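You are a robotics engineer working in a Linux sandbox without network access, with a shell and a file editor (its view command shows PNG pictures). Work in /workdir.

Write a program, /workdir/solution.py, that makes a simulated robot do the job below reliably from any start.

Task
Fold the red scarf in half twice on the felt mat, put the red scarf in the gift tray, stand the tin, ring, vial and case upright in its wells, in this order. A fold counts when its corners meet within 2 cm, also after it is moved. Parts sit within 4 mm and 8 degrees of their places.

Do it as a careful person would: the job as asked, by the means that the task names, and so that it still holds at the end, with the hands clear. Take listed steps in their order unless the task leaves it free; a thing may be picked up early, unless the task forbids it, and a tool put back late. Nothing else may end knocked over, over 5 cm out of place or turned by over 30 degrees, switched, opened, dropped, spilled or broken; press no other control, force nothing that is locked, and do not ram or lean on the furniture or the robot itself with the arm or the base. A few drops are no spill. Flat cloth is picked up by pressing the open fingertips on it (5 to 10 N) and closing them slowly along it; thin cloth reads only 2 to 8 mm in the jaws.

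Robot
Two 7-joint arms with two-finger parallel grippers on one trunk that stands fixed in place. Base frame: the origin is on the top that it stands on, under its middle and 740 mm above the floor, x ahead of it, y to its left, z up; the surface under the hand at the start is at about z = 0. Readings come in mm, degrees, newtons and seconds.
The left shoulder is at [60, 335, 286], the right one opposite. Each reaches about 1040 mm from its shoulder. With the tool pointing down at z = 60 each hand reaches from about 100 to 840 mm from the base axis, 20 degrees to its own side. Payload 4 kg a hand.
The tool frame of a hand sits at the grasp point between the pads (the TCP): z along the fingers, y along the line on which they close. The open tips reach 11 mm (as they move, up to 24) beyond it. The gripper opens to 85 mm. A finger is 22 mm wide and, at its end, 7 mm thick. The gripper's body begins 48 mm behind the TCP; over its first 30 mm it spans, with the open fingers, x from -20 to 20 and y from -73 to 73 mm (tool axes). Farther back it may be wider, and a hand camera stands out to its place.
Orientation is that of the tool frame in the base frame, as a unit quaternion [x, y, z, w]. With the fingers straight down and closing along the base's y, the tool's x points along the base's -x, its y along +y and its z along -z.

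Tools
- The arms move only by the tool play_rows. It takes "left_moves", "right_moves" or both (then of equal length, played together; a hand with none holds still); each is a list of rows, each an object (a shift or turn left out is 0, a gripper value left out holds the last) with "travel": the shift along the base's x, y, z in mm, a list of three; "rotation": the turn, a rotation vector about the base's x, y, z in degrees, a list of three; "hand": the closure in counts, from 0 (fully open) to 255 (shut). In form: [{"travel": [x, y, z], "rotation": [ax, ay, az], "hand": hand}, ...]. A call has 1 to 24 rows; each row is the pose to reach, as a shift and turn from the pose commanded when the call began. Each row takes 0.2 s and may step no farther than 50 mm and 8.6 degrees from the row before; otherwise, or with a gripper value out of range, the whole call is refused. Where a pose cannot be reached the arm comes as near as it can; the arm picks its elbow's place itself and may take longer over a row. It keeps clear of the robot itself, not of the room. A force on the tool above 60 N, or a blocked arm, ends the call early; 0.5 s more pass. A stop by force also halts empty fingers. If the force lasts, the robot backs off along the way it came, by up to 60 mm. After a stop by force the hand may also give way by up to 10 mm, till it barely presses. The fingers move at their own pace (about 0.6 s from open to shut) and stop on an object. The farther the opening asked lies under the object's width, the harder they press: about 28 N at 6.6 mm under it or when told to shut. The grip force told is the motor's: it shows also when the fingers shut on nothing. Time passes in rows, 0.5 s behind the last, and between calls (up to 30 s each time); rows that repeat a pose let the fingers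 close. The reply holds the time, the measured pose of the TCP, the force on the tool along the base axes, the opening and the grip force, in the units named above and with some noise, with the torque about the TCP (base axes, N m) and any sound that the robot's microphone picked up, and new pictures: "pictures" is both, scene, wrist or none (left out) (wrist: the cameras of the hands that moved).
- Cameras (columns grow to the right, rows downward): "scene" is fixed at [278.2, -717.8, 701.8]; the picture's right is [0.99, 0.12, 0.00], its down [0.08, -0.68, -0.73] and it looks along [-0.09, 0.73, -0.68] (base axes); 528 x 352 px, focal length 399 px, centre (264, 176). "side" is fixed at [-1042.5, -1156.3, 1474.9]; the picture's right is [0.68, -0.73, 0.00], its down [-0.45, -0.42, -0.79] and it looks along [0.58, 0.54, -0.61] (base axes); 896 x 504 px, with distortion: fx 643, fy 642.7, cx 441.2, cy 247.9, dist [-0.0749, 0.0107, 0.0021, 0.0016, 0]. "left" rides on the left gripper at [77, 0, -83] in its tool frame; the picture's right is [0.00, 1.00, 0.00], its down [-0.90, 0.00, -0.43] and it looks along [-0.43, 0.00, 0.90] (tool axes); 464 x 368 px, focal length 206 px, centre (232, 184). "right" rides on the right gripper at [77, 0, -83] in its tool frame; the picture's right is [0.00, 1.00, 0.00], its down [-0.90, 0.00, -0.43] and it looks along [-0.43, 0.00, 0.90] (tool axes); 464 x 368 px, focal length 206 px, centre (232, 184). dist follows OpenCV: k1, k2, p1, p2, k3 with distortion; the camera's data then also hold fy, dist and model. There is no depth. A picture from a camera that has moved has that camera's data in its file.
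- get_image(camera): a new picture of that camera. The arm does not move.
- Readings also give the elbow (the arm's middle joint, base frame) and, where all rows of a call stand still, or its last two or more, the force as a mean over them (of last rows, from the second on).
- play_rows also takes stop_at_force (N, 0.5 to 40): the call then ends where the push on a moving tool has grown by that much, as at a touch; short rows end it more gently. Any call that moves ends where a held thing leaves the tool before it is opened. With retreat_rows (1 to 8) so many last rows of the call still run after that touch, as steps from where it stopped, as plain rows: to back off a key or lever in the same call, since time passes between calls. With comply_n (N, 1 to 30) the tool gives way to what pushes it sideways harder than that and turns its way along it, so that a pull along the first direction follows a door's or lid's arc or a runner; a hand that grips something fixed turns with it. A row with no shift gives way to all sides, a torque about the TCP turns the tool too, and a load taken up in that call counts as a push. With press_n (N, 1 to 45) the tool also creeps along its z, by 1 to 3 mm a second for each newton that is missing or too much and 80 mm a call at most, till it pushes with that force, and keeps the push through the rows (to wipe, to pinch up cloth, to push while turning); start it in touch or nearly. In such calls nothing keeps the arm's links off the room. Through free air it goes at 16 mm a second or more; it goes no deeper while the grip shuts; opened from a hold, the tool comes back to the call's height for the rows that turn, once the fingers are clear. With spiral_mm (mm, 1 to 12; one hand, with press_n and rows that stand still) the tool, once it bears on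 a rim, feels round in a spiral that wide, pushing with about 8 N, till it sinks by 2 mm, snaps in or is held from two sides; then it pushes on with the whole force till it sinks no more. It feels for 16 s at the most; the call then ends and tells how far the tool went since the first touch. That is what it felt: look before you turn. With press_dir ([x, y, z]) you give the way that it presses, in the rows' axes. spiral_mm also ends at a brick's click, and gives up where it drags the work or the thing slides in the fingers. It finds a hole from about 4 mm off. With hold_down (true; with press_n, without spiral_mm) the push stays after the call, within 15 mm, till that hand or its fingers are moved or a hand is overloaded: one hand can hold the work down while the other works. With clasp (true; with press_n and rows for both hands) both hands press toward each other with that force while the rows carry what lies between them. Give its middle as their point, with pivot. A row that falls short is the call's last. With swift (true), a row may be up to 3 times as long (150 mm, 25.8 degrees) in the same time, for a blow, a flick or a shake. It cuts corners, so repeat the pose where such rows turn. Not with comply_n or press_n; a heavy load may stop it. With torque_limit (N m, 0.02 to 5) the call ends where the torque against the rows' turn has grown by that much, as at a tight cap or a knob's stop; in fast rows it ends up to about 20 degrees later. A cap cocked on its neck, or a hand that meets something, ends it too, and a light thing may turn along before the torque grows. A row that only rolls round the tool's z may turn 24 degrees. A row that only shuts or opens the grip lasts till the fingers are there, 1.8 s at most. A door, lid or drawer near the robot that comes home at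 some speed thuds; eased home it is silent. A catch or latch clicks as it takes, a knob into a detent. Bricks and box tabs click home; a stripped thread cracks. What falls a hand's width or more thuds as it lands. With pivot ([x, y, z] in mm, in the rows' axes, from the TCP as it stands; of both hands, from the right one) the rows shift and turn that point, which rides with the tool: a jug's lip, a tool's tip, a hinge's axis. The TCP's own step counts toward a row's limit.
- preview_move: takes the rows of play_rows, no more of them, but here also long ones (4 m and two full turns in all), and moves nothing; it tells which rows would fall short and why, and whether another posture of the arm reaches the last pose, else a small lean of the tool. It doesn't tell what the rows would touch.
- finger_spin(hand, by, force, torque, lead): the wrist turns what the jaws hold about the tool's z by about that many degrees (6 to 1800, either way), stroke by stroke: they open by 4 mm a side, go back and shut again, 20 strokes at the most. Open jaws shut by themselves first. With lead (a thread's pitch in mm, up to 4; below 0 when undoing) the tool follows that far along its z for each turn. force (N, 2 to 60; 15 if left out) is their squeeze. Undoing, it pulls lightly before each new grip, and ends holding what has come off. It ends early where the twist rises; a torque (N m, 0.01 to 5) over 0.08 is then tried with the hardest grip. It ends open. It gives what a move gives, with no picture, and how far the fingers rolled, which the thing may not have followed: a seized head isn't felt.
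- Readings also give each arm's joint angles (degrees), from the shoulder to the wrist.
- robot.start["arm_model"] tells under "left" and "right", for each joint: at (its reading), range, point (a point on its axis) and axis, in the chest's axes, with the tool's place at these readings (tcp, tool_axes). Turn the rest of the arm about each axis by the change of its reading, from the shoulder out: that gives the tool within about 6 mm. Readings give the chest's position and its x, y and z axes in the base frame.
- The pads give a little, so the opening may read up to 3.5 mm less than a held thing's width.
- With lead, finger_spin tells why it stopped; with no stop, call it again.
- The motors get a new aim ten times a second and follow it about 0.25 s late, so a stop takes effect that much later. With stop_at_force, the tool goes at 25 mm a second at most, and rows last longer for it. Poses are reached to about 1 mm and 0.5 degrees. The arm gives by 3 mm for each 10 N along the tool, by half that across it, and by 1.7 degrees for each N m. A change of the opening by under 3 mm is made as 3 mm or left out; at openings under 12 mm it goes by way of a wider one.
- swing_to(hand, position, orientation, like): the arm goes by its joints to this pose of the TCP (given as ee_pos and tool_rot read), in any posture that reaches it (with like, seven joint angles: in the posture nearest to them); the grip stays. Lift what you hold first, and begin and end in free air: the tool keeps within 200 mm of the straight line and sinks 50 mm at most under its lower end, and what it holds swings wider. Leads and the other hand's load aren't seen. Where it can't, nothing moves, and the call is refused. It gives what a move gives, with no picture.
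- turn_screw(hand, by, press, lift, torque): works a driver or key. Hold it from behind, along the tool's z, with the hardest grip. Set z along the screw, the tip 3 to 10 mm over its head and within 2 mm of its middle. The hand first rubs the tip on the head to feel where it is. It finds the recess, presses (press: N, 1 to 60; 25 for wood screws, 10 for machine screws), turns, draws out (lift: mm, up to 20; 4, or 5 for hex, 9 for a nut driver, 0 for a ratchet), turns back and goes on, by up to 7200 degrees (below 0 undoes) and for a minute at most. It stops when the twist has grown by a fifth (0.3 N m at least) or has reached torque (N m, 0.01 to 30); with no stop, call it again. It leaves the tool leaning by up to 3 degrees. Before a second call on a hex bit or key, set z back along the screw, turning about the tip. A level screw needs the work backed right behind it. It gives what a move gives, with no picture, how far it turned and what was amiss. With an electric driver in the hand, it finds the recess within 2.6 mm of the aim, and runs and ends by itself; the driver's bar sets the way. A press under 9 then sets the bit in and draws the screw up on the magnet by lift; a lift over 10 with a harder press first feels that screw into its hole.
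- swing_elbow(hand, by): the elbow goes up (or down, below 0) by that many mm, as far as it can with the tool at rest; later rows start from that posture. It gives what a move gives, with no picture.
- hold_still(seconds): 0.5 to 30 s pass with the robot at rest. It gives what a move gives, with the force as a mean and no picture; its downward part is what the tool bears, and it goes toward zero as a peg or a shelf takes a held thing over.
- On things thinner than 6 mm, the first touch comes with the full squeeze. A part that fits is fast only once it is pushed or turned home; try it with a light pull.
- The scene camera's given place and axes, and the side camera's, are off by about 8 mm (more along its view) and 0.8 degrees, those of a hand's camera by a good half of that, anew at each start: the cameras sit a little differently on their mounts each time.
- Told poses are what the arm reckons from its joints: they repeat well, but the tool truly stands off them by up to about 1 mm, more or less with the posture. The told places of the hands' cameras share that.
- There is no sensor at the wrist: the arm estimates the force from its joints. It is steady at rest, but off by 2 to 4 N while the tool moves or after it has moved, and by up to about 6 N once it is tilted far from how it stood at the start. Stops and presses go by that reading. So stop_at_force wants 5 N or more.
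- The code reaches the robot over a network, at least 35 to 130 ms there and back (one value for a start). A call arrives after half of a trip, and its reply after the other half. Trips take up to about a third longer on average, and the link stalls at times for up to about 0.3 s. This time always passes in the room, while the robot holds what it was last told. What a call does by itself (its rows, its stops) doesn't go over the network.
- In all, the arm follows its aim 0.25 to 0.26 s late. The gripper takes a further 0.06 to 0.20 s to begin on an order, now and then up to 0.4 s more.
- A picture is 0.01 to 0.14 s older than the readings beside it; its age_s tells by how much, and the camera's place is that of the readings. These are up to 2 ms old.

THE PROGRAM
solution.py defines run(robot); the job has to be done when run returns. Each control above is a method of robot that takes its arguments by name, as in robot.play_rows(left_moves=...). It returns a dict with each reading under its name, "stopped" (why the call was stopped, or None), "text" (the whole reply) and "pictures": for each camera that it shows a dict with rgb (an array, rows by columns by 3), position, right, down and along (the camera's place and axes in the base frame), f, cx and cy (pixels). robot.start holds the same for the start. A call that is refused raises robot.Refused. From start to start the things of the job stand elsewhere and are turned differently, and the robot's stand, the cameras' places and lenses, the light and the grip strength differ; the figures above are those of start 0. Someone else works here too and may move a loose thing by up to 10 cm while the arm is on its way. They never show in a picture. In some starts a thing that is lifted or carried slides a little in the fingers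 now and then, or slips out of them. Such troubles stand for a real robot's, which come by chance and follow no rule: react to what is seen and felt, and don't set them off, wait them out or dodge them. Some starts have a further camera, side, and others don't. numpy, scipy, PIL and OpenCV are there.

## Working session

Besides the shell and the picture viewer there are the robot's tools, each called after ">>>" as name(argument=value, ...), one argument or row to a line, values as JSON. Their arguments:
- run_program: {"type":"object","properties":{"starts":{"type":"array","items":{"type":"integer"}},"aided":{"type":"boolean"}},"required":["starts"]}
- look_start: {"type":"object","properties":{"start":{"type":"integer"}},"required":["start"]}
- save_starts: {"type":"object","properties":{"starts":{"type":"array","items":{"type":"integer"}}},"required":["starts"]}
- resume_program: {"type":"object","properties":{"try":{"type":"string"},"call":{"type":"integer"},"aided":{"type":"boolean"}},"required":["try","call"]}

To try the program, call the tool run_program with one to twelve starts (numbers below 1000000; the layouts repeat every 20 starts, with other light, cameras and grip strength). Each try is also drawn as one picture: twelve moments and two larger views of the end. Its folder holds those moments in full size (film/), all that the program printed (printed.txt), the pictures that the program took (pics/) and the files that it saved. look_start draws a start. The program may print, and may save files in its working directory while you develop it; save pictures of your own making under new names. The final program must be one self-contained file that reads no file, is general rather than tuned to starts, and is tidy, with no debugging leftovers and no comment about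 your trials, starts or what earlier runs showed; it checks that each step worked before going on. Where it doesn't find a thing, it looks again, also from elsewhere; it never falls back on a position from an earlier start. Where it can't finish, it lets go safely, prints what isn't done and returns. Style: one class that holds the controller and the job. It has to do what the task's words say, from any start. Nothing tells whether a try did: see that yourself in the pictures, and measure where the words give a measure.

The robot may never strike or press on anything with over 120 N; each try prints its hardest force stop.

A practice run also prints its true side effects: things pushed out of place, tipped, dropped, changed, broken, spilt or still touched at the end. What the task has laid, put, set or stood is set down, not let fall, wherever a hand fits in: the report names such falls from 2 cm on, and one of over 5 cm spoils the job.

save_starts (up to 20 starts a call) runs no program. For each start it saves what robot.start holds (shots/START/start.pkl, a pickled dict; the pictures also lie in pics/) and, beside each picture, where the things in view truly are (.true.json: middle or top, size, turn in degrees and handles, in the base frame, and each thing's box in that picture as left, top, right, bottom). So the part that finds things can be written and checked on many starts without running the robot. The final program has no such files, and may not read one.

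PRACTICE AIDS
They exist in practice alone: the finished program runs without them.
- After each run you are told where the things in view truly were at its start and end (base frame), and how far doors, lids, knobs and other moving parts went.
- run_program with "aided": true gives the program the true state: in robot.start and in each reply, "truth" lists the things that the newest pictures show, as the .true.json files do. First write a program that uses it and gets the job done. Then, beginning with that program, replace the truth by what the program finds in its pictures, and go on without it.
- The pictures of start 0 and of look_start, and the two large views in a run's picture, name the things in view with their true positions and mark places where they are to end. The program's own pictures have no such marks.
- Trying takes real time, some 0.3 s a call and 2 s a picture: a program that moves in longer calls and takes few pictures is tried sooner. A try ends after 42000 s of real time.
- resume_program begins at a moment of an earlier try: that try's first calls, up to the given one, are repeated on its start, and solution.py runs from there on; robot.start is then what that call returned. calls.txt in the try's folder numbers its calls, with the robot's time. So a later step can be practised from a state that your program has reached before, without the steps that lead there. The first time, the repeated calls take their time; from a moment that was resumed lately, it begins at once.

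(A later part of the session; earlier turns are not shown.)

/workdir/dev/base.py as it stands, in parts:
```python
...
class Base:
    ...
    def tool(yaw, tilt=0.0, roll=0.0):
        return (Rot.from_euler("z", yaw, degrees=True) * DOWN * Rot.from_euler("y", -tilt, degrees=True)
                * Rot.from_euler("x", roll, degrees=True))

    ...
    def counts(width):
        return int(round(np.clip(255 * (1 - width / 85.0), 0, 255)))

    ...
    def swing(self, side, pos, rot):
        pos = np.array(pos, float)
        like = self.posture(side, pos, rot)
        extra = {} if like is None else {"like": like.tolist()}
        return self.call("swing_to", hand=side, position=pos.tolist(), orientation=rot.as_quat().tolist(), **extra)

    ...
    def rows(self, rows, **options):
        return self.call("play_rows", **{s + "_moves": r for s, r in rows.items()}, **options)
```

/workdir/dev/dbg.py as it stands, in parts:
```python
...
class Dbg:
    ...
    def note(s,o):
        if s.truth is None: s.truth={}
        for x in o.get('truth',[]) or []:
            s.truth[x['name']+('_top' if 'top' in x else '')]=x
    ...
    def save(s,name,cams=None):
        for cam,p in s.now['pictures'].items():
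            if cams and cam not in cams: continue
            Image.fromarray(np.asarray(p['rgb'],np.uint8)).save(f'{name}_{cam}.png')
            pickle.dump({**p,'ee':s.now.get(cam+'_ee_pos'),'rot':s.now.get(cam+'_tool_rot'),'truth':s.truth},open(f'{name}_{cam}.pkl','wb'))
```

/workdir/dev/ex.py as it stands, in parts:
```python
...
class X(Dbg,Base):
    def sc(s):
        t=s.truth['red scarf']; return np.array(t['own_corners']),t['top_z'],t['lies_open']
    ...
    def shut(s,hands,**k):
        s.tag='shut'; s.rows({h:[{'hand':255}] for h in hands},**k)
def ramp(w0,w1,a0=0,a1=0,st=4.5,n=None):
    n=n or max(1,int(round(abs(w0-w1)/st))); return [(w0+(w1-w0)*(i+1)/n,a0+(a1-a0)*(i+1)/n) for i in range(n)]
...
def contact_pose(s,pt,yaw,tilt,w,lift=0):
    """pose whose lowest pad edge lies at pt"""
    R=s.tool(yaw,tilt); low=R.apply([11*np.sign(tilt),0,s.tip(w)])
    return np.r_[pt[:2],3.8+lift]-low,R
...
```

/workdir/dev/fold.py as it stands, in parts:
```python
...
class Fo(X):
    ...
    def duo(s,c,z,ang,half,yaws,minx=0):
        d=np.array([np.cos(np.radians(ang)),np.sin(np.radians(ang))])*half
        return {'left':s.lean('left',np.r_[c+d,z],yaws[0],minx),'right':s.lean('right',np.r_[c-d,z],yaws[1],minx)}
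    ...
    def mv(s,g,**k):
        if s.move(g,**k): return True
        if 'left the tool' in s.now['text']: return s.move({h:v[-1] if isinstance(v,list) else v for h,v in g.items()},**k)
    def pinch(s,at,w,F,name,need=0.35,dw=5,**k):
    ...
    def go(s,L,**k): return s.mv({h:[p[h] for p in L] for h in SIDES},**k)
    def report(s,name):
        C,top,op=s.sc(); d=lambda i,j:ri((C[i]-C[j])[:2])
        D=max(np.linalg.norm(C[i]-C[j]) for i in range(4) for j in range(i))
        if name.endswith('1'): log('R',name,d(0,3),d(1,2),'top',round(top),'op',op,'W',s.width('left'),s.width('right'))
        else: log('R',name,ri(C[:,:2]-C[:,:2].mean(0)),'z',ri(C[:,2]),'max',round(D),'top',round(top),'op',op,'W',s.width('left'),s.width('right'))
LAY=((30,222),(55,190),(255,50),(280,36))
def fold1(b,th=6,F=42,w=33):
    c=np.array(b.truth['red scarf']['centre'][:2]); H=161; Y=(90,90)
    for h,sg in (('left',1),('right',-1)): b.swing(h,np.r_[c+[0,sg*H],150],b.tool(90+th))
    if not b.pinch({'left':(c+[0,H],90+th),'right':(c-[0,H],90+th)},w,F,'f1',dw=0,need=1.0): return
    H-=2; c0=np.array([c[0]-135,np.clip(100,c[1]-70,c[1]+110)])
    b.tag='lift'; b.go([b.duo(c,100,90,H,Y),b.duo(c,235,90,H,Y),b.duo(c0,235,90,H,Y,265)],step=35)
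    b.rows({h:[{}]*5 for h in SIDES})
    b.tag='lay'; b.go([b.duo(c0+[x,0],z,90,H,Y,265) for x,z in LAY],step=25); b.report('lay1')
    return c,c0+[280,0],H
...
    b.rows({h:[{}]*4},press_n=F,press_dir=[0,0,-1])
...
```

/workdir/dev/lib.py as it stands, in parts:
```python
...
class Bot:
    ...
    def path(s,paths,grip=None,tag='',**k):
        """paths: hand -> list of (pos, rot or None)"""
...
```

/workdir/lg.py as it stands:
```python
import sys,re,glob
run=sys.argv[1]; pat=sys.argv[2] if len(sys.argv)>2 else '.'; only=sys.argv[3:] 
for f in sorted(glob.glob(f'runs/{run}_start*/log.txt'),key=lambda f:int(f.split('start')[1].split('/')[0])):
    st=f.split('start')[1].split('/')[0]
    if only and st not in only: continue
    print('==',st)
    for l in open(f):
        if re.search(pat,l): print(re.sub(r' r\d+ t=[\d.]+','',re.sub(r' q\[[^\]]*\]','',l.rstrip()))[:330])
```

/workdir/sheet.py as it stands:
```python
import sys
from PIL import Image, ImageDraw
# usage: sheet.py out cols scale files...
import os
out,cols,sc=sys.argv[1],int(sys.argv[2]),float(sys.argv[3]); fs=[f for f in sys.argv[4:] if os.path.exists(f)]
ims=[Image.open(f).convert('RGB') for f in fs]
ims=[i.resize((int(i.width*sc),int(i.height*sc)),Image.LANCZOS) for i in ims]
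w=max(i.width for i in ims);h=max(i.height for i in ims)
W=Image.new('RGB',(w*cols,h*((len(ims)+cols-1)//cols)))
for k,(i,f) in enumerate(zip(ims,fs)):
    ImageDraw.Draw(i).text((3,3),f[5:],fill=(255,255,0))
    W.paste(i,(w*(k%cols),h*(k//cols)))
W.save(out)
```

View /tmp/s.png

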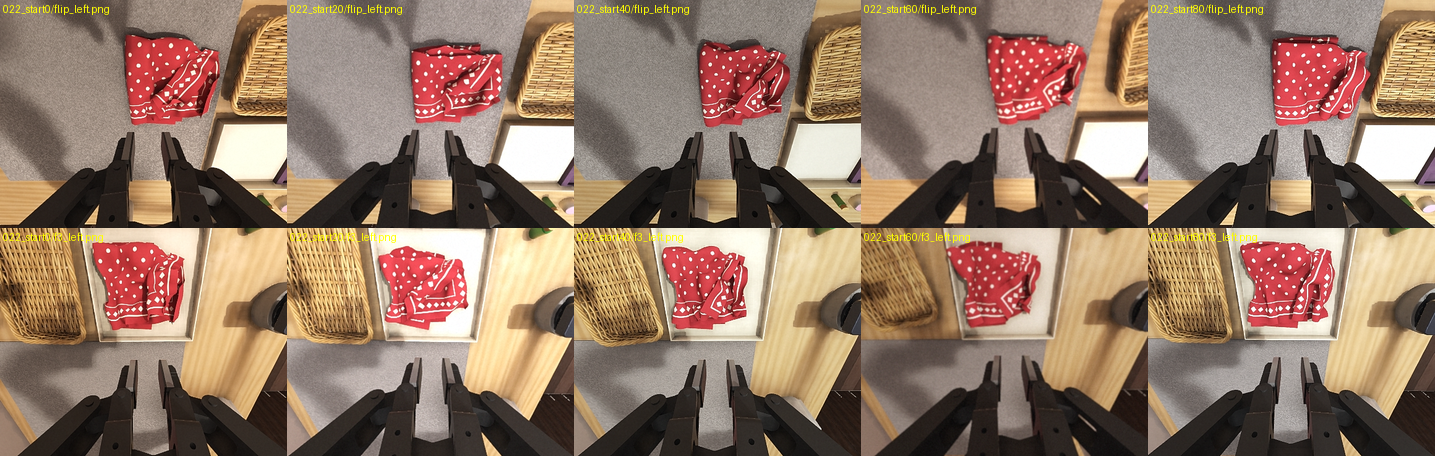

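```bash
cd /workdir
cat >> dev/fold.py <<'EOF'
def fold1m(b,th=6,F=42,w=33):
    c=np.array(b.truth['red scarf']['centre'][:2]); H=161; Y=(270,270)
    for h,sg in (('left',1),('right',-1)): b.swing(h,np.r_[c+[0,sg*H],150],b.tool(270+th))
    if not b.pinch({'left':(c+[0,H],270+th),'right':(c-[0,H],270+th)},w,F,'f1',dw=0,need=1.0): return
    H-=2; c0=np.array([590,np.clip(100,c[1]-25,c[1]+110)])
    b.tag='lift'; b.go([b.duo(c,100,90,H,Y),b.duo(c,235,90,H,Y),b.duo((c+c0)/2,235,90,H,Y),b.duo(c0,235,90,H,Y)],step=35)
    b.rows({h:[{}]*5 for h in SIDES})
    b.tag='lay'; b.go([b.duo(c0-[x,0],z,90,H,Y) for x,z in LAY],step=25); b.report('lay1')
    return c,c0-[280,0],H
def arcm(b,O,H,beta,rho,dl,end=(0,0),ze=40):
    P=[]
    for f in np.radians(np.arange(15,181,15)):
        s=H*rho*np.sin(f); u=f/np.pi
        P.append((np.r_[O+np.array(end)*u+[s*np.cos(np.radians(beta))+dl*u,H*np.cos(f)],36+s*np.sin(np.radians(beta))+0.7*dl*u],b.tool(270-np.degrees(f))))
    P.append((np.r_[O+end+[0,-H],ze],b.tool(90)))
    return P
def yaw_for(d,lo=30):
    """yaw whose closing direction is d"""
    return (np.degrees(np.arctan2(d[1],d[0]))-90-lo)%180+lo
def funnel(b,h,u,gap=30,over=5,z=3):
    u=np.array(u,float)/np.linalg.norm(u); v=np.array([-u[1],u[0]]); C=b.sc()[0][:,:2]; a=C@u; l=C@v; m=l.mean()
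    pen=gap/2-11; a0=(a-np.abs(l-m)).min()+pen-14; a1=a.max()+pen+over; y=yaw_for(v,60)
    p=u*a0+v*m; b.tag='fdown'; b.mv({h:[b.contact_pose(p,y,0,gap,60),b.contact_pose(p,y,0,gap,z-3)]},grip=gap)
    b.rows({h:[{}]*3},press_n=7,press_dir=[0,0,-1]); n=int((a1-a0)/5)+1
    b.tag='funnel'; b.rows({h:[{'travel':list(u*(a1-a0)*min(1,(i+1)/n))+[0]} for i in range(min(24,n+1))]},press_n=7,press_dir=[0,0,-1]); b.report('pushed')
    p=b.pos(h); b.mv({h:[p+np.r_[-u*8,8],p+np.r_[-u*15,60]]},step=10); b.report('funnel')
def edge_pinch(b,h,e,n,w=60,ins=30,F=8,z=5):
    """e: point on the edge, n: outward normal"""
    p=e+n*(w/2-ins); y=yaw_for(n,60)
    b.tag='down'; b.mv({h:[b.contact_pose(p,y,0,w,70),b.contact_pose(p,y,0,w,z)]},grip=w)
    b.rows({h:[{}]*4},press_n=F,press_dir=[0,0,-1])
    b.rows({h:[{'hand':b.counts(v),'travel':list(n*(v-w)/2)+[b.tip(v)-b.tip(w)]} for v,_ in ramp(w,8,st=4)]},press_n=F,press_dir=[0,0,-1]); b.shut([h])
EOF
cat > solution.py <<'EOF'
import sys; sys.path.insert(0,'/workdir/dev')
from fold import *
def run(robot):
    b=Fo(robot); b.note(robot.start); k=START//20%12; L='left'
    r=fold1m(b)
    if r is None: return
    c,O,H=r; bay=c+[-108,-390]
    b.tag='open'; b.rows({'right':[{'hand':b.counts(26)}]})
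    b.tag='away'; b.mv({'right':[np.r_[O+[-5,-H],110],np.r_[O+[90,-H-330],200]]})
    def look(n,p): b.tag='up'; b.mv({L:[b.pos(L)+[0,0,70],np.r_[p,190]]},pictures='wrist'); b.save(n); b.report(n)
    if k>=9:
        b.rows({L:[{'hand':b.counts(26)}]}); b.mv({L:b.pos(L)+[-5,0,70]})
        p=np.array([O[0]+4,b.sc()[0][:,1].mean()]); t=(0,25,45)[k-9]
        if not b.pinch({L:(p,180)},40,12,'fO',z=5,need=1): return
        R=b.tool(180,t); q=p+[110,140]
        b.tag='lift'; b.mv({L:[np.r_[p+[20,0],120],(np.r_[p+[110,0],300],R),np.r_[q,300]]},step=30); b.rows({L:[{}]*5}); b.report('hangO')
        b.mv({L:[np.r_[q-[0,y],z] for y,z in ((30,285),(55,255),(300,55),(325,42))]},step=25)
        b.rows({L:[{'hand':b.counts(26)}]}); b.mv({L:(b.pos(L)+[0,0,70],b.tool(180))}); look('layO',q-[40,220]); return
    beta,rho,dl=((25,0.9,50),(35,0.92,40),(45,0.92,60))[k%3]; log('PAR',beta,rho,dl)
    b.tag='flip'; b.mv({L:arcm(b,O,H,beta,rho,dl)},step=25)
    b.tag='open'; b.rows({L:[{'hand':b.counts(26)}]}); look('flip',O+[80,-60])
    funnel(b,L,(-1,1),(30,22,40)[k//3]); look('fun',O+[80,-60])
    C=b.sc()[0][:,:2]; Q=np.array(b.truth['red scarf']['corners'])[:,:2]; K=C.mean(0)
    if k%2:
        e=Q[np.argmax(Q@[-1,1])]; n=np.array([-1,1])/2**.5; edge_pinch(b,L,e,n,65,42); ln=np.linalg.norm(K-e)-42
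        q=bay-n*118; path=((0,ln+45),(10,ln+22),(ln-15,62),(ln+12,42))
    else:
        e=Q[np.argsort(Q[:,1])[2:]].mean(0); n=np.array([0,1.]); edge_pinch(b,L,e,n); ln=e[1]-K[1]-30
        q=bay-n*92+[-8,0]; path=((0,ln+45),(10,ln+22),(ln-10,60),(ln+22,42))
    log('PAR n',n,ln); p=b.pos(L)[:2]
    b.tag='lift3'; b.mv({L:[np.r_[p-n*15,70],np.r_[p-n*(ln-30),ln+40],np.r_[p-n*(ln-30),ln+100],np.r_[q,ln+100]]},step=30); b.rows({L:[{}]*5}); b.report('lift3')
    b.tag='lay3'; b.mv({L:[np.r_[q+n*x,z] for x,z in path]},step=20)
    b.tag='open'; b.rows({L:[{'hand':b.counts(20)}]}); look('tray',bay+[0,20])
EOF
```

```text
(no output)
```

>>> run_program(
  starts=[0,20,40,60,80,100,120,140,160,180,200,220],
  aided=true,
)

```text
start 0: the program ran to its end; ended at 82 s after 30 calls; force stops 1, the hardest at 60 N; side effects: none; picture: runs/023_start0/film.png
truly, at the start (base frame, mm): red scarf middle [400.0, 353.0, 3.0], its own corners [[220.0, 533.0, 3.0], [220.0, 173.0, 3.0], [580.0, 173.0, 3.0], [580.0, 533.0, 3.0]], 100% lying open; felt mat top [460.0, 373.0, 3.0], turned 90.0 degrees; gift tray top [292.0, -37.0, 4.0], turned 90.0 degrees; hair pin tin middle [81.0, -224.0, 13.0], turned -163.0 degrees; wooden scarf ring middle [187.0, -309.0, 13.0], turned 4.0 degrees; glitter vial middle [101.0, -143.0, 21.0], turned -26.0 degrees; brooch case middle [392.0, -306.0, 15.0], turned -133.0 degrees; small wicker basket middle [504.0, -78.0, 20.0], turned -91.0 degrees; gift tray middle [292.0, -77.0, 15.0], turned -90.0 degrees; bare hair stick middle [232.0, -446.0, 22.0], turned -90.0 degrees
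truly, at the end (base frame, mm): red scarf middle [279.0, -150.0, 20.0], its own corners [[376.0, -154.0, 18.0], [357.0, -134.0, 4.0], [357.0, -139.0, 5.0], [368.0, -135.0, 4.0]], 17% lying open; felt mat top [460.0, 373.0, 3.0], turned 90.0 degrees; gift tray top [292.0, -37.0, 4.0], turned 90.0 degrees; hair pin tin middle [81.0, -224.0, 13.0], turned -163.0 degrees; wooden scarf ring middle [187.0, -309.0, 13.0], turned 4.0 degrees; glitter vial middle [101.0, -143.0, 21.0], turned -26.0 degrees; brooch case middle [392.0, -306.0, 15.0], turned -133.0 degrees; gift tray middle [292.0, -77.0, 15.0], turned -90.0 degrees; small wicker basket middle [504.0, -78.0, 20.0], turned -91.0 degrees; bare hair stick middle [232.0, -446.0, 22.0], turned -90.0 degrees; bare hair stick middle [232.0, -484.0, 22.0], turned -90.0 degrees; stick rest middle [210.0, -485.0, 11.0], turned -90.0 degrees; bare hair stick middle [232.0, -522.0, 22.0], turned -90.0 degrees

start 20: the program ran to its end; ended at 78 s after 31 calls; force stops 0; side effects: none; picture: runs/023_start20/film.png
truly, at the start (base frame, mm): red scarf middle [400.0, 353.0, 3.0], its own corners [[220.0, 533.0, 3.0], [220.0, 173.0, 3.0], [580.0, 173.0, 3.0], [580.0, 533.0, 3.0]], 100% lying open; felt mat top [460.0, 373.0, 3.0], turned 90.0 degrees; gift tray top [292.0, -38.0, 4.0], turned 90.0 degrees; hair pin tin middle [81.0, -224.0, 13.0], turned -163.0 degrees; wooden scarf ring middle [187.0, -309.0, 13.0], turned 4.0 degrees; glitter vial middle [101.0, -143.0, 21.0], turned -26.0 degrees; brooch case middle [392.0, -306.0, 15.0], turned -133.0 degrees; small wicker basket middle [504.0, -79.0, 20.0], turned -91.0 degrees; gift tray middle [292.0, -78.0, 15.0], turned -90.0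 degrees; hair stick pattern card middle [619.0, -645.0, 133.0], turned -90.0 degrees; bare hair stick middle [232.0, -447.0, 22.0], turned -90.0 degrees; bare hair stick middle [232.0, -485.0, 22.0], turned -90.0 degrees
truly, at the end (base frame, mm): red scarf middle [410.0, -83.0, 35.0], its own corners [[437.0, -92.0, 12.0], [394.0, -30.0, 17.0], [400.0, -71.0, 32.0], [406.0, -68.0, 29.0]], 17% lying open; felt mat top [460.0, 373.0, 3.0], turned 90.0 degrees; gift tray top [292.0, -38.0, 4.0], turned 90.0 degrees; hair pin tin middle [81.0, -224.0, 13.0], turned -163.0 degrees; wooden scarf ring middle [187.0, -309.0, 13.0], turned 4.0 degrees; glitter vial middle [101.0, -143.0, 21.0], turned -26.0 degrees; brooch case middle [392.0, -306.0, 15.0], turned -133.0 degrees; gift tray middle [292.0, -78.0, 15.0], turned -90.0 degrees; small wicker basket middle [504.0, -79.0, 20.0], turned -91.0 degrees; bare hair stick middle [232.0, -447.0, 22.0], turned -90.0 degrees; bare hair stick middle [232.0, -485.0, 22.0], turned -90.0 degrees; stick rest middle [210.0, -485.0, 11.0], turned -90.0 degrees; bare hair stick middle [232.0, -523.0, 22.0], turned -90.0 degrees

start 40: the program ran to its end; ended at 82 s after 30 calls; force stops 1, the hardest at 60 N; side effects: none; picture: runs/023_start40/film.png
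truly, at the start (base frame, mm): red scarf middle [400.0, 353.0, 3.0], its own corners [[220.0, 533.0, 3.0], [220.0, 173.0, 3.0], [580.0, 173.0, 3.0], [580.0, 533.0, 3.0]], 100% lying open; felt mat top [460.0, 373.0, 3.0], turned 90.0 degrees; gift tray top [292.0, -37.0, 4.0], turned 90.0 degrees; hair pin tin middle [81.0, -224.0, 13.0], turned -163.0 degrees; wooden scarf ring middle [187.0, -309.0, 13.0], turned 4.0 degrees; glitter vial middle [101.0, -143.0, 21.0], turned -26.0 degrees; brooch case middle [392.0, -306.0, 15.0], turned -133.0 degrees; small wicker basket middle [504.0, -78.0, 20.0], turned -91.0 degrees; gift tray middle [292.0, -77.0, 15.0], turned -90.0 degrees
truly, at the end (base frame, mm): red scarf middle [276.0, -110.0, 24.0], its own corners [[387.0, -150.0, 16.0], [362.0, -124.0, 4.0], [364.0, -138.0, 4.0], [379.0, -134.0, 7.0]], 17% lying open; felt mat top [460.0, 373.0, 3.0], turned 90.0 degrees; gift tray top [292.0, -37.0, 4.0], turned 90.0 degrees; hair pin tin middle [81.0, -224.0, 13.0], turned -163.0 degrees; wooden scarf ring middle [187.0, -309.0, 13.0], turned 4.0 degrees; glitter vial middle [101.0, -143.0, 21.0], turned -26.0 degrees; brooch case middle [392.0, -306.0, 15.0], turned -133.0 degrees; gift tray middle [292.0, -77.0, 15.0], turned -90.0 degrees; small wicker basket middle [504.0, -78.0, 20.0], turned -91.0 degrees; bare hair stick middle [232.0, -446.0, 22.0], turned -90.0 degrees; bare hair stick middle [232.0, -484.0, 22.0], turned -90.0 degrees; stick rest middle [210.0, -485.0, 11.0], turned -90.0 degrees; bare hair stick middle [232.0, -522.0, 22.0], turned -90.0 degrees

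start 60: the program ran to its end; ended at 96 s after 37 calls; force stops 0; side effects: none; picture: runs/023_start60/film.png
truly, at the start (base frame, mm): red scarf middle [400.0, 353.0, 3.0], its own corners [[220.0, 533.0, 3.0], [220.0, 173.0, 3.0], [580.0, 173.0, 3.0], [580.0, 533.0, 3.0]], 100% lying open; felt mat top [460.0, 373.0, 3.0], turned 90.0 degrees; gift tray top [292.0, -38.0, 4.0], turned 90.0 degrees; hair pin tin middle [81.0, -224.0, 13.0], turned -163.0 degrees; wooden scarf ring middle [187.0, -309.0, 13.0], turned 4.0 degrees; glitter vial middle [101.0, -143.0, 21.0], turned -26.0 degrees; brooch case middle [392.0, -306.0, 15.0], turned -133.0 degrees; small wicker basket middle [504.0, -79.0, 20.0], turned -91.0 degrees; gift tray middle [292.0, -78.0, 15.0], turned -90.0 degrees; hair stick pattern card middle [619.0, -645.0, 133.0], turned -90.0 degrees; bare hair stick middle [232.0, -447.0, 22.0], turned -90.0 degrees; bare hair stick middle [232.0, -485.0, 22.0], turned -90.0 degrees; stick rest middle [210.0, -485.0, 11.0], turned -90.0 degrees
truly, at the end (base frame, mm): red scarf middle [353.0, -16.0, 25.0], its own corners [[374.0, -113.0, 4.0], [378.0, -13.0, 4.0], [394.0, -58.0, 22.0], [371.0, -89.0, 4.0]], 21% lying open; felt mat top [460.0, 373.0, 3.0], turned 90.0 degrees; gift tray top [292.0, -38.0, 4.0], turned 90.0 degrees; hair pin tin middle [81.0, -224.0, 13.0], turned -163.0 degrees; wooden scarf ring middle [187.0, -309.0, 13.0], turned 4.0 degrees; glitter vial middle [101.0, -143.0, 21.0], turned -26.0 degrees; brooch case middle [392.0, -306.0, 15.0], turned -133.0 degrees; gift tray middle [292.0, -78.0, 15.0], turned -90.0 degrees; small wicker basket middle [504.0, -79.0, 20.0], turned -91.0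 degrees; bare hair stick middle [232.0, -447.0, 22.0], turned -90.0 degrees; bare hair stick middle [232.0, -485.0, 22.0], turned -90.0 degrees; stick rest middle [210.0, -485.0, 11.0], turned -90.0 degrees; bare hair stick middle [232.0, -523.0, 22.0], turned -90.0 degrees

start 80: the program ran to its end; ended at 84 s after 30 calls; force stops 1, the hardest at 60 N; side effects: none; picture: runs/023_start80/film.png
truly, at the start (base frame, mm): red scarf middle [400.0, 353.0, 3.0], its own corners [[220.0, 533.0, 3.0], [220.0, 173.0, 3.0], [580.0, 173.0, 3.0], [580.0, 533.0, 3.0]], 100% lying open; felt mat top [460.0, 373.0, 3.0], turned 90.0 degrees; gift tray top [292.0, -37.0, 4.0], turned 90.0 degrees; hair pin tin middle [81.0, -224.0, 13.0], turned -163.0 degrees; wooden scarf ring middle [187.0, -309.0, 13.0], turned 4.0 degrees; glitter vial middle [101.0, -143.0, 21.0], turned -26.0 degrees; brooch case middle [392.0, -306.0, 15.0], turned -133.0 degrees; small wicker basket middle [504.0, -78.0, 20.0], turned -91.0 degrees; gift tray middle [292.0, -77.0, 15.0], turned -90.0 degrees; bare hair stick middle [232.0, -446.0, 22.0], turned -90.0 degrees
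truly, at the end (base frame, mm): red scarf middle [281.0, -73.0, 14.0], its own corners [[357.0, -119.0, 4.0], [325.0, -92.0, 4.0], [336.0, -126.0, 4.0], [349.0, -125.0, 4.0]], 23% lying open; felt mat top [460.0, 373.0, 3.0], turned 90.0 degrees; gift tray top [292.0, -37.0, 4.0], turned 90.0 degrees; hair pin tin middle [81.0, -224.0, 13.0], turned -163.0 degrees; wooden scarf ring middle [187.0, -309.0, 13.0], turned 4.0 degrees; glitter vial middle [101.0, -143.0, 21.0], turned -26.0 degrees; brooch case middle [392.0, -306.0, 15.0], turned -133.0 degrees; gift tray middle [292.0, -77.0, 15.0], turned -90.0 degrees; small wicker basket middle [504.0, -78.0, 20.0], turned -91.0 degrees; bare hair stick middle [232.0, -446.0, 22.0], turned -90.0 degrees; bare hair stick middle [232.0, -484.0, 22.0], turned -90.0 degrees; stick rest middle [210.0, -485.0, 11.0], turned -90.0 degrees; bare hair stick middle [232.0, -522.0, 22.0], turned -90.0 degrees

start 100: the program ran to its end; ended at 76 s after 31 calls; force stops 0; side effects: none; picture: runs/023_start100/film.png
truly, at the start (base frame, mm): red scarf middle [400.0, 353.0, 3.0], its own corners [[220.0, 533.0, 3.0], [220.0, 173.0, 3.0], [580.0, 173.0, 3.0], [580.0, 533.0, 3.0]], 100% lying open; felt mat top [460.0, 373.0, 3.0], turned 90.0 degrees; gift tray top [292.0, -37.0, 4.0], turned 90.0 degrees; hair pin tin middle [81.0, -224.0, 13.0], turned -163.0 degrees; wooden scarf ring middle [187.0, -309.0, 13.0], turned 4.0 degrees; glitter vial middle [101.0, -143.0, 21.0], turned -26.0 degrees; brooch case middle [392.0, -306.0, 15.0], turned -133.0 degrees; small wicker basket middle [504.0, -78.0, 20.0], turned -91.0 degrees; gift tray middle [292.0, -77.0, 15.0], turned -90.0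 degrees
truly, at the end (base frame, mm): red scarf middle [407.0, -84.0, 42.0], its own corners [[449.0, -67.0, 23.0], [378.0, 1.0, 36.0], [413.0, -39.0, 32.0], [430.0, -52.0, 40.0]], 17% lying open; felt mat top [460.0, 373.0, 3.0], turned 90.0 degrees; gift tray top [292.0, -37.0, 4.0], turned 90.0 degrees; hair pin tin middle [81.0, -224.0, 13.0], turned -163.0 degrees; wooden scarf ring middle [187.0, -309.0, 13.0], turned 4.0 degrees; glitter vial middle [101.0, -143.0, 21.0], turned -26.0 degrees; brooch case middle [392.0, -306.0, 15.0], turned -133.0 degrees; gift tray middle [292.0, -77.0, 15.0], turned -90.0 degrees; small wicker basket middle [504.0, -78.0, 20.0], turned -91.0 degrees; bare hair stick middle [232.0, -446.0, 22.0], turned -90.0 degrees; bare hair stick middle [232.0, -484.0, 22.0], turned -90.0 degrees; stick rest middle [210.0, -485.0, 11.0], turned -90.0 degrees; bare hair stick middle [232.0, -522.0, 22.0], turned -90.0 degrees

start 120: the program ran to its end; ended at 78 s after 30 calls; force stops 0; side effects: none; picture: runs/023_start120/film.png
truly, at the start (base frame, mm): red scarf middle [400.0, 353.0, 3.0], its own corners [[220.0, 533.0, 3.0], [220.0, 173.0, 3.0], [580.0, 173.0, 3.0], [580.0, 533.0, 3.0]], 100% lying open; felt mat top [460.0, 373.0, 3.0], turned 90.0 degrees; gift tray top [292.0, -37.0, 4.0], turned 90.0 degrees; hair pin tin middle [81.0, -224.0, 13.0], turned -163.0 degrees; wooden scarf ring middle [187.0, -309.0, 13.0], turned 4.0 degrees; glitter vial middle [101.0, -143.0, 21.0], turned -26.0 degrees; brooch case middle [392.0, -306.0, 15.0], turned -133.0 degrees; small wicker basket middle [504.0, -78.0, 20.0], turned -91.0 degrees; gift tray middle [292.0, -77.0, 15.0], turned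 -90.0 degrees; bare hair stick middle [232.0, -446.0, 22.0], turned -90.0 degrees
truly, at the end (base frame, mm): red scarf middle [275.0, -33.0, 13.0], its own corners [[361.0, -118.0, 17.0], [315.0, -58.0, 8.0], [355.0, -103.0, 19.0], [349.0, -119.0, 17.0]], 21% lying open; felt mat top [460.0, 373.0, 3.0], turned 90.0 degrees; gift tray top [292.0, -37.0, 4.0], turned 90.0 degrees; hair pin tin middle [81.0, -224.0, 13.0], turned -163.0 degrees; wooden scarf ring middle [187.0, -309.0, 13.0], turned 4.0 degrees; glitter vial middle [101.0, -143.0, 21.0], turned -26.0 degrees; brooch case middle [392.0, -306.0, 15.0], turned -133.0 degrees; gift tray middle [292.0, -77.0, 15.0], turned -90.0 degrees; small wicker basket middle [504.0, -78.0, 20.0], turned -91.0 degrees; bare hair stick middle [232.0, -446.0, 22.0], turned -90.0 degrees; bare hair stick middle [232.0, -484.0, 22.0], turned -90.0 degrees; stick rest middle [210.0, -485.0, 11.0], turned -90.0 degrees; bare hair stick middle [232.0, -522.0, 22.0], turned -90.0 degrees

start 140: the program ran to its end; ended at 81 s after 30 calls; force stops 0; side effects: none; picture: runs/023_start140/film.png
truly, at the start (base frame, mm): red scarf middle [400.0, 353.0, 3.0], its own corners [[220.0, 533.0, 3.0], [220.0, 173.0, 3.0], [580.0, 173.0, 3.0], [580.0, 533.0, 3.0]], 100% lying open; felt mat top [460.0, 373.0, 3.0], turned 90.0 degrees; gift tray top [292.0, -37.0, 4.0], turned 90.0 degrees; hair pin tin middle [81.0, -224.0, 13.0], turned -163.0 degrees; wooden scarf ring middle [187.0, -309.0, 13.0], turned 4.0 degrees; glitter vial middle [101.0, -143.0, 21.0], turned -26.0 degrees; brooch case middle [392.0, -306.0, 15.0], turned -133.0 degrees; small wicker basket middle [504.0, -78.0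, 20.0], turned -91.0 degrees; gift tray middle [292.0, -77.0, 15.0], turned -90.0 degrees; bare hair stick middle [232.0, -446.0, 22.0], turned -90.0 degrees
truly, at the end (base frame, mm): red scarf middle [387.0, -61.0, 35.0], its own corners [[439.0, -67.0, 8.0], [398.0, -13.0, 23.0], [400.0, -54.0, 32.0], [406.0, -49.0, 29.0]], 16% lying open; felt mat top [460.0, 373.0, 3.0], turned 90.0 degrees; gift tray top [292.0, -37.0, 4.0], turned 90.0 degrees; hair pin tin middle [81.0, -224.0, 13.0], turned -163.0 degrees; wooden scarf ring middle [187.0, -309.0, 13.0], turned 4.0 degrees; glitter vial middle [101.0, -143.0, 21.0], turned -26.0 degrees; brooch case middle [392.0, -306.0, 15.0], turned -133.0 degrees; gift tray middle [292.0, -77.0, 15.0], turned -90.0 degrees; small wicker basket middle [504.0, -78.0, 20.0], turned -91.0 degrees; bare hair stick middle [232.0, -446.0, 22.0], turned -90.0 degrees; bare hair stick middle [232.0, -484.0, 22.0], turned -90.0 degrees; stick rest middle [210.0, -485.0, 11.0], turned -90.0 degrees; bare hair stick middle [232.0, -522.0, 22.0], turned -90.0 degrees

start 160: the program ran to its end; ended at 80 s after 30 calls; force stops 1, the hardest at 60 N; side effects: none; picture: runs/023_start160/film.png
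truly, at the start (base frame, mm): red scarf middle [400.0, 353.0, 3.0], its own corners [[220.0, 533.0, 3.0], [220.0, 173.0, 3.0], [580.0, 173.0, 3.0], [580.0, 533.0, 3.0]], 100% lying open; felt mat top [460.0, 373.0, 3.0], turned 90.0 degrees; gift tray top [292.0, -37.0, 4.0], turned 90.0 degrees; hair pin tin middle [81.0, -224.0, 13.0], turned -163.0 degrees; wooden scarf ring middle [187.0, -309.0, 13.0], turned 4.0 degrees; glitter vial middle [101.0, -143.0, 21.0], turned -26.0 degrees; brooch case middle [392.0, -306.0, 15.0], turned -133.0 degrees; small wicker basket middle [504.0, -78.0, 20.0], turned -91.0 degrees; gift tray middle [292.0, -77.0, 15.0], turned -90.0 degrees
truly, at the end (base frame, mm): red scarf middle [278.0, -74.0, 13.0], its own corners [[369.0, -162.0, 23.0], [333.0, -99.0, 4.0], [355.0, -144.0, 4.0], [356.0, -158.0, 18.0]], 23% lying open; felt mat top [460.0, 373.0, 3.0], turned 90.0 degrees; gift tray top [292.0, -37.0, 4.0], turned 90.0 degrees; hair pin tin middle [81.0, -224.0, 13.0], turned -163.0 degrees; wooden scarf ring middle [187.0, -309.0, 13.0], turned 4.0 degrees; glitter vial middle [101.0, -143.0, 21.0], turned -26.0 degrees; brooch case middle [392.0, -306.0, 15.0], turned -133.0 degrees; gift tray middle [292.0, -77.0, 15.0], turned -90.0 degrees; small wicker basket middle [504.0, -78.0, 20.0], turned -91.0 degrees; bare hair stick middle [232.0, -446.0, 22.0], turned -90.0 degrees; bare hair stick middle [232.0, -484.0, 22.0], turned -90.0 degrees; stick rest middle [210.0, -485.0, 11.0], turned -90.0 degrees; bare hair stick middle [232.0, -522.0, 22.0], turned -90.0 degrees

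start 180: the program ran to its end; ended at 85 s after 32 calls; force stops 0; side effects: none; picture: runs/023_start180/film.png
truly, at the start (base frame, mm): red scarf middle [400.0, 353.0, 3.0], its own corners [[220.0, 533.0, 3.0], [220.0, 173.0, 3.0], [580.0, 173.0, 3.0], [580.0, 533.0, 3.0]], 100% lying open; felt mat top [460.0, 373.0, 3.0], turned 90.0 degrees; gift tray top [292.0, -38.0, 4.0], turned 90.0 degrees; hair pin tin middle [81.0, -224.0, 13.0], turned -163.0 degrees; wooden scarf ring middle [187.0, -309.0, 13.0], turned 4.0 degrees; glitter vial middle [101.0, -143.0, 21.0], turned -26.0 degrees; brooch case middle [392.0, -306.0, 15.0], turned -133.0 degrees; small wicker basket middle [504.0, -79.0, 20.0], turned -91.0 degrees; gift tray middle [292.0, -78.0, 15.0], turned -90.0 degrees
truly, at the end (base frame, mm): red scarf middle [371.0, 322.0, 6.0], its own corners [[462.0, 496.0, 3.0], [410.0, 160.0, 3.0], [428.0, 135.0, 17.0], [460.0, 490.0, 4.0]], 46% lying open; felt mat top [460.0, 373.0, 3.0], turned 90.0 degrees; gift tray top [292.0, -38.0, 4.0], turned 90.0 degrees; hair pin tin middle [81.0, -224.0, 13.0], turned -163.0 degrees; wooden scarf ring middle [187.0, -309.0, 13.0], turned 4.0 degrees; glitter vial middle [101.0, -143.0, 21.0], turned -26.0 degrees; brooch case middle [392.0, -306.0, 15.0], turned -133.0 degrees; gift tray middle [292.0, -78.0, 15.0], turned -90.0 degrees; small wicker basket middle [504.0, -79.0, 20.0], turned -91.0 degrees; bare hair stick middle [232.0, -447.0, 22.0], turned -90.0 degrees; bare hair stick middle [232.0, -485.0, 22.0], turned -90.0 degrees; stick rest middle [210.0, -485.0, 11.0], turned -90.0 degrees; bare hair stick middle [232.0, -523.0, 22.0], turned -90.0 degrees

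start 200: the program ran to its end; ended at 70 s after 24 calls; force stops 0; side effects: none; picture: runs/023_start200/film.png
truly, at the start (base frame, mm): red scarf middle [400.0, 353.0, 3.0], its own corners [[220.0, 533.0, 3.0], [220.0, 173.0, 3.0], [580.0, 173.0, 3.0], [580.0, 533.0, 3.0]], 100% lying open; felt mat top [460.0, 373.0, 3.0], turned 90.0 degrees; gift tray top [292.0, -37.0, 4.0], turned 90.0 degrees; hair pin tin middle [81.0, -224.0, 13.0], turned -163.0 degrees; wooden scarf ring middle [187.0, -309.0, 13.0], turned 4.0 degrees; glitter vial middle [101.0, -143.0, 21.0], turned -26.0 degrees; brooch case middle [392.0, -306.0, 15.0], turned -133.0 degrees; small wicker basket middle [504.0, -78.0, 20.0], turned -91.0 degrees; gift tray middle [292.0, -77.0, 15.0], turned -90.0 degrees
truly, at the end (base frame, mm): red scarf middle [419.0, 230.0, 11.0], its own corners [[397.0, 358.0, 3.0], [395.0, 341.0, 3.0], [466.0, 322.0, 11.0], [448.0, 346.0, 14.0]], 27% lying open; felt mat top [460.0, 373.0, 3.0], turned 90.0 degrees; gift tray top [292.0, -37.0, 4.0], turned 90.0 degrees; hair pin tin middle [81.0, -224.0, 13.0], turned -163.0 degrees; wooden scarf ring middle [187.0, -309.0, 13.0], turned 4.0 degrees; glitter vial middle [101.0, -143.0, 21.0], turned -26.0 degrees; brooch case middle [392.0, -306.0, 15.0], turned -133.0 degrees; gift tray middle [292.0, -77.0, 15.0], turned -90.0 degrees; small wicker basket middle [504.0, -78.0, 20.0], turned -91.0 degrees; bare hair stick middle [232.0, -446.0, 22.0], turned -90.0 degrees; bare hair stick middle [232.0, -484.0, 22.0], turned -90.0 degrees; stick rest middle [210.0, -485.0, 11.0], turned -90.0 degrees; bare hair stick middle [232.0, -522.0, 22.0], turned -90.0 degrees

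start 220: the program ran to its end; ended at 64 s after 24 calls; force stops 0; side effects: none; picture: runs/023_start220/film.png
truly, at the start (base frame, mm): red scarf middle [400.0, 353.0, 3.0], its own corners [[220.0, 533.0, 3.0], [220.0, 173.0, 3.0], [580.0, 173.0, 3.0], [580.0, 533.0, 3.0]], 100% lying open; felt mat top [460.0, 373.0, 3.0], turned 90.0 degrees; gift tray top [292.0, -37.0, 4.0], turned 90.0 degrees; hair pin tin middle [81.0, -224.0, 13.0], turned -163.0 degrees; wooden scarf ring middle [187.0, -309.0, 13.0], turned 4.0 degrees; glitter vial middle [101.0, -143.0, 21.0], turned -26.0 degrees; brooch case middle [392.0, -306.0, 15.0], turned -133.0 degrees; small wicker basket middle [504.0, -78.0, 20.0], turned -91.0 degrees; gift tray middle [292.0, -77.0, 15.0], turned -90.0 degrees
truly, at the end (base frame, mm): red scarf middle [398.0, 232.0, 16.0], its own corners [[322.0, 330.0, 11.0], [365.0, 333.0, 15.0], [414.0, 347.0, 5.0], [384.0, 333.0, 19.0]], 22% lying open; felt mat top [460.0, 373.0, 3.0], turned 90.0 degrees; gift tray top [292.0, -37.0, 4.0], turned 90.0 degrees; hair pin tin middle [81.0, -224.0, 13.0], turned -163.0 degrees; wooden scarf ring middle [187.0, -309.0, 13.0], turned 4.0 degrees; glitter vial middle [101.0, -143.0, 21.0], turned -26.0 degrees; brooch case middle [392.0, -306.0, 15.0], turned -133.0 degrees; gift tray middle [292.0, -77.0, 15.0], turned -90.0 degrees; small wicker basket middle [504.0, -78.0, 20.0], turned -91.0 degrees; bare hair stick middle [232.0, -446.0, 22.0], turned -90.0 degrees; bare hair stick middle [232.0, -484.0, 22.0], turned -90.0 degrees; stick rest middle [210.0, -485.0, 11.0], turned -90.0 degrees; bare hair stick middle [232.0, -522.0, 22.0], turned -90.0 degrees
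```

```bash
cd /workdir && python3 lg.py 023 '^(PAR [0-9]|P f|R (lay1|flip|pushed|funnel|tray|hangO|layO))' | sed 's/w 33 F 42//; s/ op .*//'; grep -l -E 'reach|leant' runs/023*/log.txt; python3 sheet.py /tmp/s.png 6 0.55 runs/023_start{0,20,40,60,80,100}/flip_left.png runs/023_start{0,20,40,60,80,100}/fun_left.png runs/023_start{0,20,40,60,80,100}/tray_left.png runs/023_start{180,200,220}/layO_left.png
```

```text
== 0
P f1  {'left': [(2.0, 18)], 'right': [(1.6, 18)]}
R lay1 [-9,7] [-7,6] top 25
PAR 25 0.9 50
R flip [[4,0],[-4,4],[-2,-6],[2,4]] z [4,3,4,4] max 11 top 24
R pushed [[4,1],[0,0],[-6,-4],[3,3]] z [3,3,3,3] max 11 top 24
R funnel [[5,0],[-2,2],[-6,-4],[3,2]] z [4,3,4,4] max 12 top 24
R tray [[12,-14],[-8,6],[-8,2],[4,6]] z [18,4,5,4] max 31 top 52
== 20
P f1  {'left': [(1.6, 18)], 'right': [(1.6, 18)]}
R lay1 [-5,6] [-4,5] top 26
PAR 35 0.92 40
R flip [[3,-2],[2,5],[3,-1],[-7,-3]] z [4,3,4,4] max 12 top 28
R pushed [[2,-2],[2,4],[4,0],[-8,-4]] z [4,3,3,3] max 14 top 29
R funnel [[4,-2],[1,6],[2,0],[-7,-4]] z [14,3,6,10] max 15 top 28
R tray [[28,-27],[-15,35],[-9,-6],[-3,-3]] z [12,17,32,29] max 76 top 65
== 40
P f1  {'left': [(2.0, 19)], 'right': [(2.0, 19)]}
R lay1 [-8,4] [-11,3] top 24
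PAR 45 0.92 60
R flip [[3,-2],[-5,4],[1,-2],[1,-1]] z [5,3,4,4] max 10 top 24
R pushed [[2,1],[-2,0],[0,-1],[0,1]] z [3,3,3,3] max 5 top 25
R funnel [[4,-1],[-5,3],[-1,0],[1,-1]] z [5,3,4,4] max 10 top 25
R tray [[14,-14],[-11,12],[-9,-2],[6,2]] z [16,4,4,7] max 38 top 73
== 60
P f1  {'left': [(0.0, 25), (2.1, 21)], 'right': [(2.1, 25)]}
R lay1 [-8,9] [-4,10] top 26
PAR 25 0.9 50
R flip [[-10,-12],[12,20],[10,2],[-12,-10]] z [4,3,3,3] max 38 top 25
R pushed [[-12,-11],[18,17],[6,6],[-12,-11]] z [4,3,3,3] max 41 top 25
R funnel [[-8,-15],[11,22],[6,5],[-10,-13]] z [3,3,3,3] max 42 top 25
R tray [[-5,-45],[-1,55],[15,10],[-8,-21]] z [4,4,22,4] max 100 top 67
== 80
P f1  {'left': [(2.0, 24)], 'right': [(1.5, 24)]}
R lay1 [-2,4] [-6,5] top 25
PAR 35 0.92 40
R flip [[8,2],[-5,2],[-2,-4],[-1,0]] z [4,3,4,4] max 13 top 22
R pushed [[4,5],[-2,-1],[-2,-2],[0,-1]] z [3,3,4,3] max 9 top 23
R funnel [[8,1],[-4,2],[-4,-1],[0,-2]] z [3,3,4,4] max 12 top 22
R tray [[15,-4],[-17,24],[-6,-10],[7,-10]] z [4,4,4,4] max 42 top 40
== 100
P f1  {'left': [(1.6, 25)], 'right': [(1.6, 25)]}
R lay1 [-9,8] [-6,8] top 26
PAR 45 0.92 60
R flip [[8,2],[-4,5],[-5,-7],[1,-1]] z [4,3,4,4] max 16 top 28
R pushed [[4,6],[3,-1],[-9,-1],[3,-3]] z [3,3,3,4] max 15 top 27
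R funnel [[8,1],[-1,3],[-9,-2],[3,-3]] z [4,3,3,6] max 17 top 27
R tray [[32,-28],[-40,40],[-4,0],[12,-13]] z [23,36,32,40] max 99 top 77
== 120
P f1  {'left': [(1.5, 22)], 'right': [(1.5, 22)]}
R lay1 [-10,8] [-2,8] top 24
PAR 25 0.9 50
R flip [[1,-3],[1,6],[1,-3],[-2,-1]] z [5,3,4,4] max 9 top 32
R pushed [[1,-2],[0,6],[1,-2],[-2,0]] z [4,3,4,5] max 8 top 31
R funnel [[2,-2],[0,6],[0,-2],[-2,-2]] z [4,3,3,4] max 9 top 32
R tray [[16,-18],[-30,42],[10,-4],[4,-20]] z [17,8,19,17] max 76 top 41
== 140
P f1  {'left': [(2.1, 19)], 'right': [(2.1, 19)]}
R lay1 [1,10] [12,10] top 24
PAR 35 0.92 40
R flip [[10,1],[6,8],[-8,-7],[-8,-1]] z [3,3,3,4] max 21 top 33
R pushed [[11,6],[7,11],[-13,-11],[-6,-6]] z [3,3,3,4] max 30 top 32
R funnel [[13,0],[6,14],[-13,-8],[-6,-4]] z [3,3,3,4] max 29 top 32
R tray [[28,-21],[-13,33],[-11,-8],[-5,-3]] z [8,23,32,29] max 69 top 62
== 160
P f1  {'left': [(2.0, 22)], 'right': [(1.7, 22)]}
R lay1 [-8,9] [4,10] top 24
PAR 45 0.92 60
R flip [[6,-2],[3,6],[-3,-5],[-5,1]] z [5,3,4,4] max 13 top 26
R pushed [[6,1],[4,7],[-8,-7],[-3,-2]] z [3,3,3,4] max 18 top 27
R funnel [[8,-1],[2,9],[-6,-6],[-4,-1]] z [3,3,4,4] max 18 top 27
R tray [[16,-21],[-20,42],[2,-3],[3,-17]] z [23,4,4,18] max 75 top 38
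== 180
P f1  {'left': [(1.1, 17)], 'right': [(0.7, 17), (2.2, 23)]}
R lay1 [1,4] [-23,22] top 24
P fO w 40 F 12 {'left': [(8.3, 25)]}
R hangO [[22,176],[-30,-160],[-12,-185],[20,170]] z [3,3,17,4] max 363 top 22
R layO [[22,176],[-30,-160],[-12,-185],[20,170]] z [3,3,17,4] max 363 top 22
== 200
P f1  {'left': [(2.0, 19)], 'right': [(2.0, 19)]}
R lay1 [-6,6] [-3,7] top 24
P fO w 40 F 12 {'left': [(1.7, 25)]}
R hangO [[-34,7],[-30,-3],[48,-17],[16,14]] z [49,55,63,62] max 87 top 289
R layO [[-30,16],[-32,-1],[40,-20],[22,4]] z [3,3,11,14] max 78 top 37
== 220
P f1  {'left': [(1.6, 22)], 'right': [(1.6, 22)]}
R lay1 [-9,8] [-4,8] top 24
P fO w 40 F 12 {'left': [(1.6, 21)]}
R hangO [[-41,-9],[1,1],[44,-9],[-5,18]] z [62,61,54,64] max 85 top 287
R layO [[-49,-6],[-6,-3],[43,11],[13,-3]] z [11,15,5,19] max 94 top 43
runs/023_start100/log.txt
runs/023_start140/log.txt
runs/023_start20/log.txt
runs/023_start220/log.txt
runs/023_start60/log.txt
```

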